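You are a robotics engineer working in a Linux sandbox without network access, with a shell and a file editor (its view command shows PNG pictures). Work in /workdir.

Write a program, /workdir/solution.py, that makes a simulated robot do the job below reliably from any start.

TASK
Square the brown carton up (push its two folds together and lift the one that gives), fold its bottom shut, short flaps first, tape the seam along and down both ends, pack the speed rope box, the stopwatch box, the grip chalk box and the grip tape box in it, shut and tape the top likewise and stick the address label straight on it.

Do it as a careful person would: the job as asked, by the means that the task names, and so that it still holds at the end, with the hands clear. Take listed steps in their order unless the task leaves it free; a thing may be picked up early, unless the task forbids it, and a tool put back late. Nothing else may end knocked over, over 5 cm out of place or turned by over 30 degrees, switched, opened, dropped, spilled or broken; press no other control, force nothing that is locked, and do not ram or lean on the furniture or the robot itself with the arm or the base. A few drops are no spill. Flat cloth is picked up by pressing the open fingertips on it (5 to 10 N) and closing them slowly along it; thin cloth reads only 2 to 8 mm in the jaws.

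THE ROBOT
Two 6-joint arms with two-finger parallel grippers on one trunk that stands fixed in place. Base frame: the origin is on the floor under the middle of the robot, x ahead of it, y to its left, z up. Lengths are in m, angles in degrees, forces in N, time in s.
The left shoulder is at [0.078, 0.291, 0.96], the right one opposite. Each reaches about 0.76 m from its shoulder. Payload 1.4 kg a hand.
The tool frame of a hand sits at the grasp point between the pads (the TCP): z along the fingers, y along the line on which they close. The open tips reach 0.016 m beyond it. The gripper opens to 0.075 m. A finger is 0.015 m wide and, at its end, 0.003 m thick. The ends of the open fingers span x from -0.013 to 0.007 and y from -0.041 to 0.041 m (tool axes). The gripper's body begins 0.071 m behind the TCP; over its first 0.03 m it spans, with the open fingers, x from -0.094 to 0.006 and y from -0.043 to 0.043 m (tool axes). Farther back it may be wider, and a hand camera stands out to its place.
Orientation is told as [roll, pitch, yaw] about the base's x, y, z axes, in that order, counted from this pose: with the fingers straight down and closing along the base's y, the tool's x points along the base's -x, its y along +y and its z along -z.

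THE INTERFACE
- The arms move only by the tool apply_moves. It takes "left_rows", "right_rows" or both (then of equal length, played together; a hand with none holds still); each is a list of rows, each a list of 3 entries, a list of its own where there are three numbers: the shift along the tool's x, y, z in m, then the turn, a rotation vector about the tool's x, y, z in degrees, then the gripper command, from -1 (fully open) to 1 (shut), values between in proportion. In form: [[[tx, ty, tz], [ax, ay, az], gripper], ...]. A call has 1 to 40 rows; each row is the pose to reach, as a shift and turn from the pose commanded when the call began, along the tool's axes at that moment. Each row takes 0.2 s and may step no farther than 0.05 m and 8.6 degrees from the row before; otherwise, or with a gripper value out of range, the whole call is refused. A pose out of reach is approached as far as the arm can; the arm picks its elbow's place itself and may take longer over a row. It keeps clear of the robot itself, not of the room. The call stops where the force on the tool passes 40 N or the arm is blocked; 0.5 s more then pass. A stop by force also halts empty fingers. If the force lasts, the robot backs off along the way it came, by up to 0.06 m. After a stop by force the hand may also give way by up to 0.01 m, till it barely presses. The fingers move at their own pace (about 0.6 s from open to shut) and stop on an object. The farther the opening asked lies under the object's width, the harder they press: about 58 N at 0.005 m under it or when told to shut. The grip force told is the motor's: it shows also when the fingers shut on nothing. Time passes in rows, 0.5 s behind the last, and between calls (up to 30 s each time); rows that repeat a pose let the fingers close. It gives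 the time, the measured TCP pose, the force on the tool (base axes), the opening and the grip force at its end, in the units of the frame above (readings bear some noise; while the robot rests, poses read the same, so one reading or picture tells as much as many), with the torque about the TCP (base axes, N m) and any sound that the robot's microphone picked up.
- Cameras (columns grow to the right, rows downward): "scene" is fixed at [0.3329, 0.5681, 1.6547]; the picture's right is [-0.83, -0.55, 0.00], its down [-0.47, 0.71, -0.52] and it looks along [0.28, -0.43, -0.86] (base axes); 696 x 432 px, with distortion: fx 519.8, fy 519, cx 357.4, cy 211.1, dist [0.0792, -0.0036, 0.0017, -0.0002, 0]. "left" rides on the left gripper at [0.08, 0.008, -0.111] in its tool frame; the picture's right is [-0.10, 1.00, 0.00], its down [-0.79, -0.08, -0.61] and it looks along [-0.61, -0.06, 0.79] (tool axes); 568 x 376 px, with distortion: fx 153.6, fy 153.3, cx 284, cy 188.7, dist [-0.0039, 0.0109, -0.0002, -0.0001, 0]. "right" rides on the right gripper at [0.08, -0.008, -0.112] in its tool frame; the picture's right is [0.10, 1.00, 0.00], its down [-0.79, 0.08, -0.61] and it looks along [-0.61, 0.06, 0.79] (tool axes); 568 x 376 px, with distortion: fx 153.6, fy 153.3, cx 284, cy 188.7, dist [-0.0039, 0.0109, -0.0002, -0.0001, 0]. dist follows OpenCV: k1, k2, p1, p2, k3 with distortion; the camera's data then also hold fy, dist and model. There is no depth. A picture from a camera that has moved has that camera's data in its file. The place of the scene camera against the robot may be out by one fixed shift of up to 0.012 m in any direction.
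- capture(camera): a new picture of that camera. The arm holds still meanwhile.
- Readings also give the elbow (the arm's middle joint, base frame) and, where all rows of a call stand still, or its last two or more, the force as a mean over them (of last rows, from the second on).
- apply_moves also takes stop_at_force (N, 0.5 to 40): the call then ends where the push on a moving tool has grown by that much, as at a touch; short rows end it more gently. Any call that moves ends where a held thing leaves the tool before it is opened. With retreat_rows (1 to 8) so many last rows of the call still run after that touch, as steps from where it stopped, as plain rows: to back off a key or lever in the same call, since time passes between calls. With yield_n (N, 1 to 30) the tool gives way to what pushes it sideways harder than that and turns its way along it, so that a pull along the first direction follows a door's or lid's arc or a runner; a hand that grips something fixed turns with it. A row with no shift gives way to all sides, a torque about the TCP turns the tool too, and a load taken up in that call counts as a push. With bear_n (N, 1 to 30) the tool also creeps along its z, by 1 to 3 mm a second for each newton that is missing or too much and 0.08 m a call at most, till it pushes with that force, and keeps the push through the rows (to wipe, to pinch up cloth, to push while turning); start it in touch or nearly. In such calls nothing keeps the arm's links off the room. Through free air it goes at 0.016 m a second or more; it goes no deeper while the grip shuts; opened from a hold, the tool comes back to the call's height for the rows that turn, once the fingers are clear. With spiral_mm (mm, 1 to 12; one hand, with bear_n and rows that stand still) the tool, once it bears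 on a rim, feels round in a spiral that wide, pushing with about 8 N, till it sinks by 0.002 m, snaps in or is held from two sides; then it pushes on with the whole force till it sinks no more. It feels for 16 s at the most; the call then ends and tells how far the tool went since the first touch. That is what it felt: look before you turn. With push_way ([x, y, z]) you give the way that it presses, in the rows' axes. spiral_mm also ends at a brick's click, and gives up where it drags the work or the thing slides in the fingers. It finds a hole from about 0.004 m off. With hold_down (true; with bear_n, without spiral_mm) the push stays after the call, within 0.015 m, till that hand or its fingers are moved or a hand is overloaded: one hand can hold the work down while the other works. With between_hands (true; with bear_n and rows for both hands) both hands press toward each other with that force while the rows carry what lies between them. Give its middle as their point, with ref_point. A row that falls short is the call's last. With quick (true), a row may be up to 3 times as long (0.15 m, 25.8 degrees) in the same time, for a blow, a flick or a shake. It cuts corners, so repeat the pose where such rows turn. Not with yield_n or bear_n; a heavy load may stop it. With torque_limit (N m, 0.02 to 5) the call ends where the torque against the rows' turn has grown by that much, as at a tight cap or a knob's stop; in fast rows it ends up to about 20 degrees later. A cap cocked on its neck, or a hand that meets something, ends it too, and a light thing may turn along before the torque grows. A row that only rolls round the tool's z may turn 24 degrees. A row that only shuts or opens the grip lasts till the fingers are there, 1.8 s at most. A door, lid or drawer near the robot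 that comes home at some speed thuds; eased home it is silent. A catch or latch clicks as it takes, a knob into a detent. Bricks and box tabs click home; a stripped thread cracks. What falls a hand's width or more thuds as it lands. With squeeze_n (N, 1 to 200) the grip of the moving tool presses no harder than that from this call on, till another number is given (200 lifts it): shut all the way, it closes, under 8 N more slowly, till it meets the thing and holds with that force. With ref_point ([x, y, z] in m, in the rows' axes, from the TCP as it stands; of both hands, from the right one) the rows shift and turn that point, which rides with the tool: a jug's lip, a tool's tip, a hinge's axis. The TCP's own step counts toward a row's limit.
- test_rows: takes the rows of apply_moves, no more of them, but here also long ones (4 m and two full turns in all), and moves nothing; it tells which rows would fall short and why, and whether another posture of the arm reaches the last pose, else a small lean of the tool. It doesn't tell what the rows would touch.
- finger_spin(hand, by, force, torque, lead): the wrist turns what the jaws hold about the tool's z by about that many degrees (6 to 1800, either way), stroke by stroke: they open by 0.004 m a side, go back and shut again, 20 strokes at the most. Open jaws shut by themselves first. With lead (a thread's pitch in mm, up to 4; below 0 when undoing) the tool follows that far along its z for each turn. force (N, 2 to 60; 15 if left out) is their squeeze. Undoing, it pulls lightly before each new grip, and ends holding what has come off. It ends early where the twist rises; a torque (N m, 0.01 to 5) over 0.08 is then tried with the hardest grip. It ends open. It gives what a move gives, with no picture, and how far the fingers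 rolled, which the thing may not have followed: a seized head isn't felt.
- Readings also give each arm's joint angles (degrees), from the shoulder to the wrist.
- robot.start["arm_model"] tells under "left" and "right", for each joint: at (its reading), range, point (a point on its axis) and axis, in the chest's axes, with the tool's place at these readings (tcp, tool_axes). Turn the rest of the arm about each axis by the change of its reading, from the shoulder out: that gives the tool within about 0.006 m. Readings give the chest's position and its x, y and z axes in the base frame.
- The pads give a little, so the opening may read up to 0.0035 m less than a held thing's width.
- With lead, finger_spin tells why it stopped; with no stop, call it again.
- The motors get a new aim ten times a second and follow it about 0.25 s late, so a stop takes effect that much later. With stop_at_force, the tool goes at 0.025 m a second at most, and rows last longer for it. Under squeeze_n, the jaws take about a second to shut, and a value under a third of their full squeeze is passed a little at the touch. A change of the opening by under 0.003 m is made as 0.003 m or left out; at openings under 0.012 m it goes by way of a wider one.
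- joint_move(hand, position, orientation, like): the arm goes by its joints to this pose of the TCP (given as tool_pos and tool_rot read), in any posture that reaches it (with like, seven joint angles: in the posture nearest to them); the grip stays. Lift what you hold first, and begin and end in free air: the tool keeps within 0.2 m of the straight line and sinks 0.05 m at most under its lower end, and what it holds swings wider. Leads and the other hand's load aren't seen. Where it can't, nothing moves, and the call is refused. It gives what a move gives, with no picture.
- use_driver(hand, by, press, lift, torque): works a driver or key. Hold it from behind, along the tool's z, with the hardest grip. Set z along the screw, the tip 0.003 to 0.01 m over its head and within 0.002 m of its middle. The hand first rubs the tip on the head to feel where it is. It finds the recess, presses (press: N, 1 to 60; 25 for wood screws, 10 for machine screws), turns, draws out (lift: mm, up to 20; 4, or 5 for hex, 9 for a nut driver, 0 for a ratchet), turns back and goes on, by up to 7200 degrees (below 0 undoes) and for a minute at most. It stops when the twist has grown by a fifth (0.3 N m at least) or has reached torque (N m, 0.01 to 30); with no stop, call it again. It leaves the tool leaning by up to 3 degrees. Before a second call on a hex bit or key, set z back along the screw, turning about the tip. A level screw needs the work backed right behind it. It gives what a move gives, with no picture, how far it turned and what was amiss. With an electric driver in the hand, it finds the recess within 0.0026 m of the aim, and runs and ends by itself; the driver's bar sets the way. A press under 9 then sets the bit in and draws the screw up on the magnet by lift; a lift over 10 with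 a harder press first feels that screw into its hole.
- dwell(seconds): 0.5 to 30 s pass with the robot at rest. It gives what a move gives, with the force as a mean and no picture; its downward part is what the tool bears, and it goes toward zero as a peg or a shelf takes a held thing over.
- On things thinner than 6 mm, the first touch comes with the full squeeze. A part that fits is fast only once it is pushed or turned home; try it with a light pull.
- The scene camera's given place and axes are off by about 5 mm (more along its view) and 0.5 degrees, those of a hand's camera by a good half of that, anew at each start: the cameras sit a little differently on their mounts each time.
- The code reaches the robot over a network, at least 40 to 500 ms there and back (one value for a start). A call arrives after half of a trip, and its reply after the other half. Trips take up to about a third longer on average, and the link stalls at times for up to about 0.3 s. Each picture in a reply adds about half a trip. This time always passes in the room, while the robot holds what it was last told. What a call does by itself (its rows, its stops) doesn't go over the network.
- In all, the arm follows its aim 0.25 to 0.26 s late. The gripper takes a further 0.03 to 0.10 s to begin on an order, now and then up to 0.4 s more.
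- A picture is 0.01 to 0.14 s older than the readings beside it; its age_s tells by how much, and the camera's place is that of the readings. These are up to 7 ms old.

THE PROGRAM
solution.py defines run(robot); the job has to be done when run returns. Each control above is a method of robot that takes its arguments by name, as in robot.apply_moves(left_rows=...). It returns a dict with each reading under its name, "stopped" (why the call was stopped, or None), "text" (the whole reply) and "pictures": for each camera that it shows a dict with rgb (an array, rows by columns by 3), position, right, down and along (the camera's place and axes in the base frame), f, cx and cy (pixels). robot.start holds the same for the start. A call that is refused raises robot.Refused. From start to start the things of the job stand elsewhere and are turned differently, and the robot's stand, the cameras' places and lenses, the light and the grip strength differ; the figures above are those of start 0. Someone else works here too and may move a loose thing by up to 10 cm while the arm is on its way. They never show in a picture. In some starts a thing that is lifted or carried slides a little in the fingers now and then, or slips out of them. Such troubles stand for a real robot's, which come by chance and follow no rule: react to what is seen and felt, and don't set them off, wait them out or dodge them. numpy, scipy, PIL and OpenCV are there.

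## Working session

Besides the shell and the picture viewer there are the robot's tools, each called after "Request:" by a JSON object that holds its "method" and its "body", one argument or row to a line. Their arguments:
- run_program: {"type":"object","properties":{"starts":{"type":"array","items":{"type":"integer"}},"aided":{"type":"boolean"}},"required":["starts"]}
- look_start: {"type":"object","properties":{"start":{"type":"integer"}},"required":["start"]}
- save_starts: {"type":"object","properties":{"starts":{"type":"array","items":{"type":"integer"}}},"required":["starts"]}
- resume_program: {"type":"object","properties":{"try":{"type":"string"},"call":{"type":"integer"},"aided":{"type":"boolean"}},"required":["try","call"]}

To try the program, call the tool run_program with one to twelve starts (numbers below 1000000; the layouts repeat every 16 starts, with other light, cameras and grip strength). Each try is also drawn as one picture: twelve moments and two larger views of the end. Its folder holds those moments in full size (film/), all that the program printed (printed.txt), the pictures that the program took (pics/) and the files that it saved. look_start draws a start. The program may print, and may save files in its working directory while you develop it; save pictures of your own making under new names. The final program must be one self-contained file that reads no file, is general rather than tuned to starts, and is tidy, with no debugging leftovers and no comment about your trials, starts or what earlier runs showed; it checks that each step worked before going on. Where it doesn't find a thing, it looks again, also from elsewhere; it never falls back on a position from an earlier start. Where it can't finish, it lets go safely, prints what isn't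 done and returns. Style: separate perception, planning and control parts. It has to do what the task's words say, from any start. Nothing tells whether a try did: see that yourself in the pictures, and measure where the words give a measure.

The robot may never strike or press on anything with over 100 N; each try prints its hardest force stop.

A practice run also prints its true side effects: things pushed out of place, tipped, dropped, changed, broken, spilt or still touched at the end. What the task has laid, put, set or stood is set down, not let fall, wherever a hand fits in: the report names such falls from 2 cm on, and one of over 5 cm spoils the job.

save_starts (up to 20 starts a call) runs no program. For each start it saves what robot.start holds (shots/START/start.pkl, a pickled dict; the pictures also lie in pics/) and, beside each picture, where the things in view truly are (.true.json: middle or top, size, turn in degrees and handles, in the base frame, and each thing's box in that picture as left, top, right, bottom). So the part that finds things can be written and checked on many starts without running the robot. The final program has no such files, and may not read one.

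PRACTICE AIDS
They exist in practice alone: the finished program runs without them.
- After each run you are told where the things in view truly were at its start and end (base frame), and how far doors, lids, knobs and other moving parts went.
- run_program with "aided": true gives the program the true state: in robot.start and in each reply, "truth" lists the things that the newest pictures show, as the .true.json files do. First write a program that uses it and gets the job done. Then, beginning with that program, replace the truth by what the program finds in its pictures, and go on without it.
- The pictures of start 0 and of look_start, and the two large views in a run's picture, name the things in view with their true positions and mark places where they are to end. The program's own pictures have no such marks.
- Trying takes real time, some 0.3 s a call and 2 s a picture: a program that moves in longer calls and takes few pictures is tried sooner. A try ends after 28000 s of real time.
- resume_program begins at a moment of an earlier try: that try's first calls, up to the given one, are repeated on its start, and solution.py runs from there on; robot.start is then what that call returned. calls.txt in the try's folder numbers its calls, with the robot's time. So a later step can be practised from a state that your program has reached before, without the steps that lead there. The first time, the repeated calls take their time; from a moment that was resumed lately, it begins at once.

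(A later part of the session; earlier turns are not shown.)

```bash
cd /workdir
cat dev/src/40_skills.py
```

```text
# =====================================================================================
# The job: moving the carton about
# =====================================================================================

UPSIDE_DOWN, UPRIGHT = MAT + 0.124, MAT + 0.05
SHUT_FLAPS = dict.fromkeys(range(4), 90)


def mat_front(worker):
    return worker.things["mat"].pose.p[0] - MAT_SIZE[0] / 2


def mat_right(worker):
    return worker.things["mat"].pose.p[1] - MAT_SIZE[1] / 2


def bring(worker, wish, needs, move, turns=(0,), content=0.8):
    """Moves the carton, by move(worker, goal), until it stands about as well for needs(carton) as it can."""
    planner = worker.planner
    if planner.merit("carton", worker.carton, needs) > content:
        return
    goal = planner.station("carton", wish, needs, turns)
    best = planner.merit("carton", goal, needs)

    def there():
        distance, angle = worker.carton.pose.gap(goal.pose)
        return distance < 0.008 and angle < 3 or distance < 0.03 and angle < 7 and planner.merit("carton", worker.carton, needs) > best - 0.25

    try:
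        worker.until(there, lambda: move(worker, goal), "move the carton", 5)
    except Failed:
        if planner.merit("carton", worker.carton, needs) < min(0, best - 0.5):
            raise


def glide_poses(worker, goal):
    """The carton's poses, closely spaced, on a free way to its goal."""
    path = [worker.carton.pose] + worker.planner.glide("carton", worker.carton, goal)[0]
    return [a.blend(b, t) for a, b in zip(path, path[1:]) for t in np.linspace(0, 1, 2 + int(a.gap(b)[1] / 6))[1:]]


def drag_flat(worker, goal):
    """Slides the flat carton under two fingertips, through 30 degrees at the most."""
    hands, start = worker.hands, worker.carton.pose
    poses = [pose for pose in glide_poses(worker, goal) if start.gap(pose)[1] < 31]
    across = rz(wrap(start.yaw - poses[-1].yaw) / 2) @ Y
    spots = {hand: start.local(start.p + 0.003 * Z - 0.085 * side * across) for hand, side in SIDE.items()}

    def pressing(pose, before=None):
        pulls = {hand: pose.at(spot) - (before or pose).at(spot) for hand, spot in spots.items()}
        return {hand: fingertip_on(hand, pose.at(spots[hand]), 2.2 * pull / (np.linalg.norm(pull) + 0.001) - 4 * Z)
                for hand, pull in pulls.items()}

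    worker.go(**shifted(pressing(start), 0.09 * Z))
    worker.confirm("carton", *HANDS)
    hands.together(shifted(pressing(start), 0.01 * Z), pressing(start), speed=0.06, rest=2)
    for before, pose in zip([start] + poses, poses):
        hands.together(pressing(before.blend(pose, 0.1), before), pressing(pose, before), speed=0.05, rest=0)
    hands.together(pressing(poses[-1]), shifted(pressing(poses[-1]), FREE), shifted(pressing(poses[-1]), 0.09 * Z), speed=0.08)
    worker.look("carton", worker.carton.but(pose=poses[-1]), worker.carton)


def tow(worker, goal, hand, pose_on, weight):
    """Draws the open carton by a flap, and takes some of its weight off the mat."""
    hands, carton = worker.hands, worker.carton
    if hand not in worker.pinching:
        worker.pinch(hand, pose_on, 0.06 * Z, squeeze=50 if weight > Carton.WEIGHT else 30)
    worker.park(OTHER[hand])
    grasp, poses = carton.pose.inverse() @ hands.target(hand), glide_poses(worker, goal)
    lift = 0.004 * Z * (weight > 0)
    hands.load[hand] = weight, grasp.local(FREE) * (weight <= Carton.WEIGHT)
    hands.move(hand, *[Way(pose @ grasp + lift, push=FREE) for pose in [carton.pose] + poses], speed=0.05, spin=20)
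    hands.load[hand] = None
    hands.move(hand, poses[-1] @ grasp, rest=2)
    worker.things["carton"] = goal
    worker.unpinch(hand, 0.06 * Z)
    worker.look("carton", goal, carton)


def take_by_the_sides(worker, hold):
    """Brings both fingertips to the long walls; hold(force, gap) gives their waypoints."""
    hands = worker.hands
    worker.go(**shifted(hold(0, 0.04), 0.05 * Z))
    hands.together(hold(0, 0.015), speed=0.08)
    hands.together(hold(0, 0), hold(9, 0), speed=0.04, rest=2)


def leave_the_sides(worker, hold):
    worker.hands.load.update(left=None, right=None)
    worker.hands.together(hold(9, 0), hold(5, 0), hold(0, 0), hold(0, 0.03), speed=0.035)
    worker.hands.together(shifted(hold(0, 0.05), 0.06 * Z))


def side_hold(carton, force=0.0, gap=0.0):
    return by_the_sides(carton, carton.pose.p, -45, force, gap, 34)


def slide_by_the_sides(worker, goal, weight):
    """Shifts the shut carton between two fingertips."""
    carton, poses = worker.carton, glide_poses(worker, goal)
    take_by_the_sides(worker, functools.partial(side_hold, carton))
    worker.hands.load.update(left=(weight / 2, TIP), right=(weight / 2, TIP))
    worker.hands.together(*[side_hold(carton.but(pose=pose + 0.005 * Z), 9) for pose in [carton.pose] + poses], speed=0.05, spin=20)
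    worker.things["carton"] = goal
    leave_the_sides(worker, functools.partial(side_hold, goal))
    worker.look("carton", goal, carton)


# =====================================================================================
# The job: squaring the carton up and standing it on its head
# =====================================================================================

def squaring_needs(carton):
    tube = carton.sheared(80, 3)
    first, second = Squaring(carton), Squaring(tube)
    return [carton, carton.sheared(130, 3)], [first.around(), first.raising(75), second.raising(95), {"right": second.overbending(135)},
                                              {"right": Erecting(tube, tube).approach()[1]}]


def take_by_the_folds(worker):
    hands = worker.hands
    worker.go(**shifted(Squaring(worker.carton).around(), 0.12 * Z))
    carton = worker.confirm("carton", *HANDS)
    squaring = Squaring(carton)
    hands.together(shifted(squaring.around(), 0.015 * Z))
    hands.settle(*HANDS)
    hands.together(shifted(squaring.around(), -0.002 * Z), squaring.around(pressed=True), speed=0.03, rest=2)
    squaring = Squaring(carton.but(pose=carton.pose - (0.007 + hands.lag("left") @ squaring.along) * squaring.along))
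    hands.move("right", Way(push=-Z), squaring.fold(squaring.start, -Z), speed=0.03, rest=2)
    return squaring


def lead_fold(hands, squaring, start, goal, force=4.0, rest=1):
    shears = np.linspace(start, goal, 2 + int(abs(goal - start) / 4))[1:]
    hands.together(*[squaring.raising(shear, force) for shear in shears], speed=0.04, rest=rest)
    if np.linalg.norm(hands.lag("right")) > 0.04:
        raise Failed("the fingers slipped off the folds")


def leave_the_fold(hands, squaring, start, goal):
    hands.move("right", *[squaring.fold(shear, gap=0.003) for shear in np.linspace(start, goal, 10)[1:]], speed=0.04)
    hands.move("right", Way(hands.target("right"), 0.045) + (0.02 * squaring.along + 0.03 * Z))


def break_open(worker):
    """While the carton only tilts and does not open, the fingertips stay as far apart as they were."""
    hands, squaring = worker.hands, take_by_the_folds(worker)
    lead, flat = functools.partial(lead_fold, hands, squaring), squaring.FLAT

    def span():
        return np.linalg.norm(hands.pose("left").at(TIP) - hands.pose("right").at(TIP))

    lead(flat, flat, 2)
    for force in (15, 21, 27):
        lead(flat, flat, 9)
        wide = span()
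        lead(flat, 10, 9)
        lead(10, 10, force, rest=3)
        lead(10, 38, force)
        if span() < wide - 0.01:
            lead(38, 78)
            leave_the_fold(hands, squaring, 78, 35)
            break
        lead(38, flat, 8)
    else:
        lead(flat, flat, 0)
    hands.move("left", Way(push=FREE), squaring.stop(0.03) + 0.05 * Z)
    worker.look("carton", *worker.carton.sheared(30, 3).likely_upsets())


def overbend_folds(worker):
    """The creases keep more than half of their greatest bend."""
    hands, squaring = worker.hands, take_by_the_folds(worker)
    for start, goal in itertools.pairwise(np.linspace(squaring.start, 95, 3)):
        lead_fold(hands, squaring, start, goal)
    hands.move("right", squaring.overbending(100), speed=0.04, rest=3)
    hands.move("left", Way(push=FREE), squaring.stop(0.06) + 0.07 * Z, squaring.stop(0.16) + 0.18 * Z)
    hands.move("right", *[squaring.overbending(shear) for shear in np.linspace(100, 136, 8)[1:]], speed=0.04, rest=6)
    leave_the_fold(hands, squaring, 136, 88)
    worker.look("carton", *worker.carton.sheared(80, 3).likely_upsets())


def creasing_needs(lying, standing):
    erecting = Erecting(lying, standing)
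    moments = [{"right": way} for way in erecting.ways()[2::2]]
    for hand, side in SIDE.items():
        holder = Way(side_pinch(standing, OTHER[hand], 2 + side), SHUT)
        moments += [{hand: short_flap_push(standing, hand, 0.057).way(angle), OTHER[hand]: holder} for angle in (5, 60, 140)]
    return [standing, erecting.tilted(33, 1, 0)], moments


def stand_on_its_head(worker):
    hands, lying = worker.hands, worker.carton
    wish = Carton(Pose((max(0.455, mat_front(worker) + 0.075), -0.06, UPSIDE_DOWN), rz(-90)), lying.shear)
    standing = worker.planner.station("carton", wish, functools.partial(creasing_needs, lying), (0, -8, 8, 16))
    erecting = Erecting(lying, standing)
    worker.park("left")
    worker.go(right=erecting.approach()[0])
    hands.move("right", *erecting.approach()[1:], speed=0.05, rest=2)
    worker.close_on_flap("right", 8, 0.045)
    hands.load["right"] = 0.7, FREE
    hands.move("right", *erecting.ways()[:2], speed=0.06)
    worker.close_on_flap("right", 20, 0.03)
    hands.move("right", *erecting.ways()[2:], speed=0.08, rest=2)
    hands.load["right"] = None
    hands.move("right", Way(), rest=2)
    worker.look("carton", standing, lying)


def square_up(worker):
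    flat = worker.carton
    bring(worker, flat.varied(0, 0, wrap(-90 - flat.pose.yaw) * 0.7), squaring_needs, drag_flat, (0, -10, 10, -20, 20), 0.5)

    def act():
        shear = worker.carton.shear
        (break_open if shear < 15 else overbend_folds if shear < 66 else stand_on_its_head)(worker)

    worker.until(lambda: worker.carton.stands(), act, "square the carton up", 10)


# =====================================================================================
# The job: folding the flaps
# =====================================================================================

def look_at_flaps(worker, expected):
    """Looks at the carton, whose flaps should now stand at these angles, or else about where they were."""
    carton = worker.carton
    ranges = {wall: (min(angle, carton.upper[wall]) - 10, min(90, max(angle, carton.upper[wall]) + 20)) for wall, angle in expected.items()}
    return worker.look("carton", carton.folded(expected), carton, flaps=ranges)


def swing(hands, pushes, start, goal, holder=None):
    """Turns flaps step by step, and pushes the harder the more they lag. A hand that holds the carton pushes back."""
    sign, angles, moments = np.sign(goal - start), dict.fromkeys(pushes, start), dict.fromkeys(pushes, 0.15)
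    for _ in range(int(abs(goal - start) / 10) + 8):
        pace = min(sign * goal, sign * np.mean(list(angles.values())) + 14)
        ahead = {hand: sign * min(pace, sign * angle + 14) for hand, angle in angles.items()}
        ways = {hand: push.way(ahead[hand], moments[hand]) for hand, push in pushes.items()}
        if holder:
            ways[holder] = Way(push=ways[OTHER[holder]].push * (-1, -1, 0) - 2 * Z)
        hands.together(ways, speed=0.04)
        for hand, push in pushes.items():
            angles[hand] = push.angle(hands.pose(hand), ahead[hand])
            moments[hand] = np.clip(moments[hand] + 0.008 * sign * (ahead[hand] - angles[hand]), 0.1, 0.5)
        if all(sign * (goal - angle) < 5 for angle in angles.values()):
            return


def crease_short_flap(worker, hand):
    """One hand holds the open tube by a long flap; the other overbends a short flap, so that it stays about shut."""
    hands, holder, wall = worker.hands, OTHER[hand], 1 - SIDE[hand]
    if holder not in worker.pinching:
        worker.pinch(holder, lambda carton: side_pinch(carton, holder, 2 + SIDE[hand]), 0.06 * Z, WIDE, 20)
        hands.move(holder, Way(push=-2 * Z))
    if hand in worker.pinching:
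        worker.unpinch(hand, 0.06 * Z - 0.02 * SIDE[hand] * Y, (0.015, 0.03, 0.045, 0.06))
        worker.look("carton")
    square, start = worker.carton.sheared(90, 2 + SIDE[hand]), worker.carton.upper[wall]
    push = short_flap_push(square, hand, 0.057)
    worker.go(**{hand: push.way(start, gap=0.06, beyond=0.04 * (start < 30))})
    hands.move(hand, push.way(start, gap=0.018), speed=0.06)
    hands.settle(hand)
    swing(hands, {hand: push}, start, 140, holder)
    hands.together(*[{hand: push.way(angle), holder: Way(push=-2 * Z)} for angle in (110, 90, 75)], speed=0.05)
    hands.move(hand, push.way(70, gap=0.06))
    worker.things["carton"] = square
    look_at_flaps(worker, {wall: 80})


def press_top_short_flaps(worker):
    hands, pushes = worker.hands, top_short_flap_pushes(worker.carton)
    start = min(worker.carton.upper[::2])
    worker.go(**shifted(flaps_pushed(pushes, start, gap=0.025), 0.06 * Z))
    hands.together(flaps_pushed(pushes, start, gap=0.012), speed=0.06, rest=2)
    swing(hands, pushes, start, 128)
    hands.together(*[flaps_pushed(pushes, angle) for angle in (105, 85, 70)], speed=0.05)
    hands.together(flaps_pushed(pushes, 65, gap=0.05))
    look_at_flaps(worker, {0: 74, 2: 74})


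def turn_long_flap(worker, wall):
    """The left hand turns a long flap over the short ones; for the first, the right hand holds these down."""
    hands, carton = worker.hands, worker.carton
    along, across = carton.pose.R[:, 0], carton.pose.R[:, 1]
    start, pressed = carton.upper[wall], wall == 1

    def turned(angle):
        pose = end_pinch(carton, wall, angle)
        return Way(pose, push=-4 * Z * (angle > 0), at=pose.local(carton.pose.at(-0.075, 0, 0.05)))

    worker.pinch("left", lambda _: end_pinch(carton, wall, start), 0.05 * (carton.hinge(wall).R @ rx(-start) @ Z) - 0.03 * along)
    if start < -10:
        hands.move("left", *[turned(angle) for angle in np.linspace(start, 0, 6)[1:]], spin=20, rest=2)
    if pressed:
        worker.things["carton"] = carton.folded({wall: max(start, 0)})
        worker.go(right=presser(carton) + 0.1 * Z)
        hands.move("right", presser(carton) + 0.03 * Z, presser(carton).pushing(-3 * Z), speed=0.06, rest=3)
    for angles in ((5, 10, 20), (30, 40), (50, 60, 68)):
        hands.move("left", *[turned(max(angle, start)) for angle in angles], spin=20, rest=3)
    if pressed:
        hands.move("right", presser(carton) + (0.02 * Z - 0.01 * across), presser(carton) + 0.1 * Z,
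                   presser(carton) + (0.1 * Z - 0.15 * across), speed=0.08)
    hands.move("left", turned(38).pushing(FREE), spin=25, rest=2)
    worker.unpinch("left", 0.02 * Z - 0.055 * along, (0.012, 0.025))
    worker.things["carton"] = carton
    look_at_flaps(worker, {wall: 34})


def press_long_flaps(worker):
    hands, pushes = worker.hands, long_flap_pushes(worker.carton)
< truncated lines 313-397 >
... worker.until(there, act, what, 4)


def gun_needs(gun):
    grasps = (GUN_CARRYING_GRASP, GUN_TAPING_GRASP, GUN_TAPING_GRASP @ Pose(-0.09 * Z))
    return [gun], [{"right": Way(gun.pose @ grasp, GUN_JAWS)} for grasp in grasps]


def lay_gun_ready(worker):
    """Turns the gun on the table, so that the hand can take it the other way round."""
    gun, planner = worker.things["tape gun"], worker.planner
    if planner.merit("tape gun", gun, gun_needs) < 0.5:
        wish = gun.put(max(min(gun.pose.p[0], 0.46), mat_front(worker) + 0.08), min(gun.pose.p[1], mat_right(worker) - 0.14), 58)
        shift_gun(worker, planner.station("tape gun", wish, gun_needs, (0, -6, 6, -12, 12)), "lay the tape gun ready")


def hold_flaps_shut(worker):
    hands, carton = worker.hands, worker.carton
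    start = min(np.mean(carton.upper[1::2]), 80) - 3
    worker.go(left=astride(carton, start) + 0.04 * Z)
    hands.move("left", astride(carton, start) + 0.005 * Z, speed=0.05)
    stages = [(max(angle, start), force) for angle, force in ((55, 5), (65, 9), (75, 12), (85, 14), (90, 16))]
    hands.move("left", *[astride(carton, angle).pushing(-force * Z) for angle, force in stages], speed=0.04, rest=3)
    if hands.lag("left")[2] < -0.012:
        raise Failed("the long flaps did not go down")
    worker.look("carton", carton.folded(SHUT_FLAPS))


def run_gun_along(worker):
    hands, carton = worker.hands, worker.carton
    taping = Taping(carton, worker.check_cargo("right", [worker.picture("right")]))

    def play(rows, holder, force):
        hands.together(*taping.moments(rows, Way(hands.target("left"), holder.jaws), force), speed=0.04, rest=2)

    worker.go(right=taping.way(*Taping.APPROACH[0]))
    taping = Taping(carton, worker.check_cargo("right", [worker.picture("right")]))
    for rows in (Taping.APPROACH, Taping.FIRST_WALL[:1], Taping.FIRST_WALL[1:], Taping.FIRST_HALF):
        play(rows, astride(carton, 90), 16)
    over = Way(hands.target("left"))
    hands.move("left", Way(push=FREE), over + 0.03 * Z, Way(over.pose + 0.04 * Z + 0.03 * carton.pose.R[:, 1], SHUT),
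               steadying(carton) + 0.03 * Z, speed=0.08)
    hands.move("left", steadying(carton), Way(push=-12 * Z), speed=0.05, rest=2)
    for rows in (Taping.SECOND_HALF, Taping.LAST_WALL[:3], Taping.LAST_WALL[3:], Taping.CUT[:1], Taping.CUT[1:], Taping.LEAVE):
        play(rows, steadying(carton), 12)
    hands.move("left", Way(push=FREE), steadying(carton) + 0.06 * Z)


def tape_seam(worker):
    taped = []

    def act():
        if "right" not in worker.cargo:
            lay_gun_ready(worker)
            worker.park("right")
        hold_flaps_shut(worker)
        take_gun(worker, GUN_TAPING_GRASP)
        worker.hands.shift("right", 0.06 * Z, rest=2)
        run_gun_along(worker)
        worker.park("left")
        put_gun(worker, worker.cargo["right"].origin)
        taped.append(worker.sees_tape())

    worker.until(lambda: any(taped), act, "tape the seam")


def return_gun(worker):
    shift_gun(worker, worker.first_seen["tape gun"], "put the tape gun back")


# =====================================================================================
# The job: turning the carton over and packing it
# =====================================================================================

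def turned_over(carton):
    """The carton that rests on its shut end, seen from its other end."""
    return Carton(carton.pose @ Pose(FREE, ry(180)), 180 - carton.shear, lower=(90,) * 4)


def tumbling_needs(carton):
    shapes, moments = [], []
    while carton.pose.R[2, 2] > -0.7:
        tumble = Tumble(carton, carton)
        shapes += [tumble.turned(0), tumble.turned(45)]
        moments += [tumble.hold(angle) for angle in (0, 90)]
        carton = tumble.turned(90)
    upright = turned_over(carton)
    return shapes + [upright.folded({1: -110, 3: -110})], moments + [flaps_pushed(spreading_pushes(upright), angle) for angle in (0, -124)]


def tumbling_place(worker):
    carton = worker.carton
    x, y, _ = vec(max(0.45, mat_front(worker) + 0.075), -0.07, 0) - carton.pose.at(Tumble.CENTRE)
    return carton.varied(x, y, -carton.heading)


def tumble_once(worker):
    hands, carton = worker.hands, worker.carton
    tumble = Tumble(carton, worker.planner.station("carton", tumbling_place(worker), tumbling_needs))
    take_by_the_sides(worker, functools.partial(tumble.hold, 0, 0))
    hands.load.update(left=(0.45, TIP), right=(0.45, TIP))
    hands.together(*[tumble.hold(angle, 0.012) for angle in (0, 10, 20, 30, 40, 50, 60, 70, 80, 85)], speed=0.06, rest=2)
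    worker.things["carton"] = tumble.turned(90)
    leave_the_sides(worker, functools.partial(tumble.hold, 90, 0))
    worker.look("carton", tumble.turned(90), tumble.turned(0), carton)


def spread_long_flaps(worker):
    hands, pushes = worker.hands, spreading_pushes(worker.carton)
    start = max(worker.carton.upper[1::2])
    worker.go(**flaps_pushed(pushes, start, gap=0.002, beyond=0.067))
    hands.together(flaps_pushed(pushes, start, gap=0.009, beyond=0.027), flaps_pushed(pushes, start, gap=0.009), speed=0.05)
    swing(hands, pushes, start, -124)
    hands.together(flaps_pushed(pushes, -100, 0.1), flaps_pushed(pushes, -75), flaps_pushed(pushes, -60),
                   flaps_pushed(pushes, -60, gap=0.03, beyond=0.017), speed=0.05)
    look_at_flaps(worker, {1: -62, 3: -62})


def turn_over(worker):
    bring(worker, tumbling_place(worker), tumbling_needs, functools.partial(slide_by_the_sides, weight=Carton.WEIGHT), content=1)
    worker.until(lambda: worker.carton.pose.R[2, 2] < -0.9, lambda: tumble_once(worker), "turn the carton over", 5)
    worker.things["carton"] = turned_over(worker.carton)
    worker.until(lambda: max(worker.carton.upper[1::2]) < -45, lambda: spread_long_flaps(worker), "spread the long flaps")


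def box_at(worker, name, x, y, yaw):
    return Box(name, Pose((x, y, MAT + Box.KINDS[name][1][2] / 2), rz(yaw)))


def drag_box(worker, name):
    """Draws a box that is too far to be gripped nearer, with a fingertip on its top."""
    hands, planner, box = worker.hands, worker.planner, worker.things[name]
    options = []
    for hand, arm in hands.arms.items():
        for heading, length in itertools.product(range(0, 360, 20), (0.03, 0.06, 0.1)):
            goal = box.varied(length * cosd(heading), length * sind(heading), 0)
            gain = np.linalg.norm(box.pose.p - arm.base.p) - np.linalg.norm(goal.pose.p - arm.base.p)
            if gain > 0.015:
                options.append((np.linalg.norm(goal.pose.p - arm.base.p), hand, goal))
    for _, hand, goal in sorted(options, key=lambda option: option[0]):
        lean = next((lean for lean in range(30, 51, 2) if hands.arms[hand].reaches(box_drag(box, hands.arms[hand], lean).pose) > 2), None)
        path, room = planner.glide(name, box, goal, worker.things["mat"].but(pose=worker.things["mat"].pose + 0.015 * Z))
        if lean and len(path) == 1 and room > 0.002:
            break
    else:
        raise Failed(f"the {name} is out of reach")
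    worker.go(**{hand: box_drag(box, hands.arms[hand], lean) + 0.07 * Z})
    shift = goal.pose.p - box.pose.p
    touch = box_drag(worker.confirm(name, hand), hands.arms[hand], lean)
    hands.move(hand, touch + 0.01 * Z, touch.pushing(-4 * Z), speed=0.05, rest=2)
    hands.move(hand, Way(push=2.5 * unit(shift) - 4 * Z), touch.pose + shift, Way(push=FREE), speed=0.03)
    hands.move(hand, touch + (shift + 0.07 * Z))
    worker.look(name, goal, box, hands=[hand])


def ferry(worker, name, spot):
    """Moves a box to this spot if one grasp will do for it, and else nearer."""
    planner, box = worker.planner, worker.things[name]
    holds = planner.box_holds(name)
    if not holds:
        return drag_box(worker, name)

    def needs(there):
        return [there], [{hand: Way(there.pose @ grasp.pose, grasp.jaws)}]

    for _, hand, grasp in holds:
        goal = max((spot, spot.varied(0, 0, 180)), key=lambda there: planner.merit(name, there, needs))
        if abs(grasp.pose.R[1, 1]) > 0.999 and planner.merit(name, goal, needs) > 0.4:
            break
    else:
        _, hand, grasp = holds[0]
        base = worker.hands.arms[hand].base.p
        x, y, _ = base + unit((box.pose.p - base) * (1, 1, 0)) * 0.47
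        goal = planner.station(name, box_at(worker, name, x, y, box.pose.yaw), needs, (0, -20, 20), 0.18)
    worker.pick(hand, name, grasp, box.size[1], 25)
    worker.carry(hand, goal, grasp.jaws)
    worker.look(name, hands=[hand], views=[worker.picture(hand)])


def taking_needs(box):
    way = Way(box.pose @ Packing.grasp(box), WIDE)
    return [box], [{"right": way}]


def handing_needs(box):
    shapes, moments = taking_needs(box)
    return shapes, moments + [{"left": Way(box.pose @ box_grasp(box, 0, 0.02, -15), WIDE)}]


def facing_ahead(box):
    return box.put(*box.pose.p[:2], wrap(box.pose.yaw, 180))


def hand_over(worker, name):
    """Brings a box to where the right hand can take it as it is to be packed."""
    planner = worker.planner

    def act():
        wish = box_at(worker, name, max(0.38, mat_front(worker) + 0.05), worker.carton.pose.p[1] + 0.235, 0)
        ferry(worker, name, planner.station(name, wish, handing_needs, (0, 15, 30, -15)))

    worker.until(lambda: worker.things[name] and planner.merit(name, facing_ahead(worker.things[name]), taking_needs) > 0.25, act,
                 f"bring the {name} within reach", 7)


def put_in(worker, name):
    hands = worker.hands
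    if "right" not in worker.cargo:
        hand_over(worker, name)
        box = worker.things[name] = facing_ahead(worker.things[name])
        worker.pick("right", name, Way(Packing.grasp(box), WIDE), box.size[1], 25)
        hands.shift("right", 0.03 * Z)
    box = worker.cargo["right"].thing
    worker.go(right=Packing(worker.carton).descent(box, worker.cargo["right"].grasp)[0])
    views = [worker.picture("right"), worker.view("left", worker.carton.corners(), [])]
    packing = Packing(worker.look("carton", hands=["left"], views=views))
    *above, floor = packing.descent(box, worker.check_cargo("right", views))
    worker.park("left")
    hands.move("right", *above, speed=0.08, rest=2)
    hands.settle("right")
    hands.move("right", floor, speed=0.04, rest=2)
    worker.release("right", box.but(pose=packing.place(box)))
    hands.set_jaws("right", box.size[1] + 0.008)
    if name == Packing.ORDER[0]:
        hands.move("right", *[Way(way.pose, loose=True) for way in above[::-1]], speed=0.08)
        shove_rope(worker, packing)
    else:
        hands.shift("right", 0.025 * Z)
        if name == Packing.ORDER[2]:
            part_boxes(worker, packing)
        hands.move("right", packing.crosswise(-0.012, 0.06), packing.crosswise(-0.012, 0.19))
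    worker.look_inside(name)


def shove_rope(worker, packing):
    ways = packing.shove()
    worker.go(right=ways[0])
    worker.hands.move("right", *ways[1:3], speed=0.06, rest=2)
    worker.hands.move("right", *ways[3:5], speed=0.03, rest=2)
    worker.hands.move("right", ways[5], ways[0])


def part_boxes(worker, packing):
    """Opens the jaws between two boxes, to make room for the last."""
    hands = worker.hands
    hands.move("right", packing.crosswise(-0.022, 0.05, -12, SHUT), rest=3)
    hands.settle("right")
    hands.move("right", packing.crosswise(-0.022, 0.023, -12), speed=0.04, rest=2)
    hands.set_jaws("right", *np.arange(0.015, 0.076, 0.006))
    hands.move("right", Way(jaws=0.05))


def packing_needs(carton):
    packing, moments = Packing(carton), [{"right": Way(towing_pinch(carton), SHUT)}]
    for name in Packing.ORDER[:3]:
        box = Box(name, carton.pose)
        moments += [{"right": packing.descent(box, Packing.grasp(box))[k]} for k in (1, -1)]
    return [carton], moments + [{"right": way} for way in packing.shove()[2:5:2]]


def pack(worker):
    wish = worker.carton.put(max(0.42, mat_front(worker) + 0.06), max(mat_right(worker) + 0.11, -0.26), 0)
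    bring(worker, wish, packing_needs, functools.partial(tow, hand="right", pose_on=towing_pinch, weight=Carton.WEIGHT), (0, 8, -8, 16), 1)
    for name in Packing.ORDER:
        worker.until(lambda: name in worker.packed, lambda: put_in(worker, name), f"pack the {name}", 4)


# =====================================================================================
# The job: the label
# =====================================================================================

def labelling_needs(carton):
    place = label_place(carton)
    return [carton], [{"right": Way(place @ label_grasp(35), SHUT), "left": label_press(place)}, side_hold(carton)]


def take_label(worker):
    hands, grasp = worker.hands, label_grasp(25)
    back = -worker.things["label feeder"].pose.R[:, 0]
    worker.go(right=Way(worker.things["label feeder"].label().pose @ grasp, 0.03) + (0.05 * back + 0.06 * Z))
    label = worker.confirm("label feeder", "right").label()
    worker.descend("right", label.pose @ grasp, 0.04 * back)
    worker.cargo["right"] = Cargo("address label", label, grasp, hands.grip("right", 15))
    hands.move("right", *[label.pose @ grasp + (far * back + high * Z) for far, high in ((0.02, 0.003), (0.05, 0.008), (0.09, 0.02))], speed=0.03)


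def lay_label(worker):
    hands = worker.hands
    if "right" not in worker.cargo:
        take_label(worker)
    tilt = Pose(label_grasp(35).p, label_grasp(35).R) @ label_grasp(25).inverse()
    worker.go(right=Way(label_place(worker.carton) @ tilt @ worker.cargo["right"].grasp) + 0.04 * Z)
    views = [worker.view("left", worker.carton.corners(), []), worker.picture("right")]
    place = label_place(worker.look("carton", hands=["left"], views=views))
    pose = place @ tilt @ worker.check_cargo("right", views) + 0.008 * Z
    worker.go(left=label_press(place) + (0.06 * Z + 0.02 * Y))
    worker.descend("right", pose, 0.025 * Z)
    hands.move("left", label_press(place) + 0.02 * Z, label_press(place), Way(push=-5 * Z), speed=0.05, rest=3)
    worker.release("right", None)
    hands.set_jaws("right", 0.012)
    hands.move("right", pose - 0.03 * place.R[:, 0], speed=0.03)
    hands.shift("right", 0.08 * Z - 0.03 * Y)
    worker.park("right")
    for x, y in ((0, 0), (-0.028, 0.015), (-0.028, -0.015), (0.03, -0.015), (0.03, 0.015)):
        hands.move("left", Way(push=FREE), Way(hands.target("left")) + 0.012 * Z, label_press(place, x, y) + 0.012 * Z,
                   label_press(place, x, y), Way(push=-5 * Z), speed=0.05, rest=2)
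    hands.move("left", Way(push=FREE), label_press(place) + 0.07 * Z)
    worker.things["address label"] = Label(place)
    worker.look("address label")


def stick_label(worker):
    wish = worker.carton.put(worker.carton.pose.p[0], worker.carton.pose.p[1], 0)
    bring(worker, wish, labelling_needs, functools.partial(slide_by_the_sides, weight=5.3), (0, -10, 10, -20, 20), 0.6)
    worker.until(lambda: worker.things.get("address label"), lambda: lay_label(worker), "stick the label on")
```

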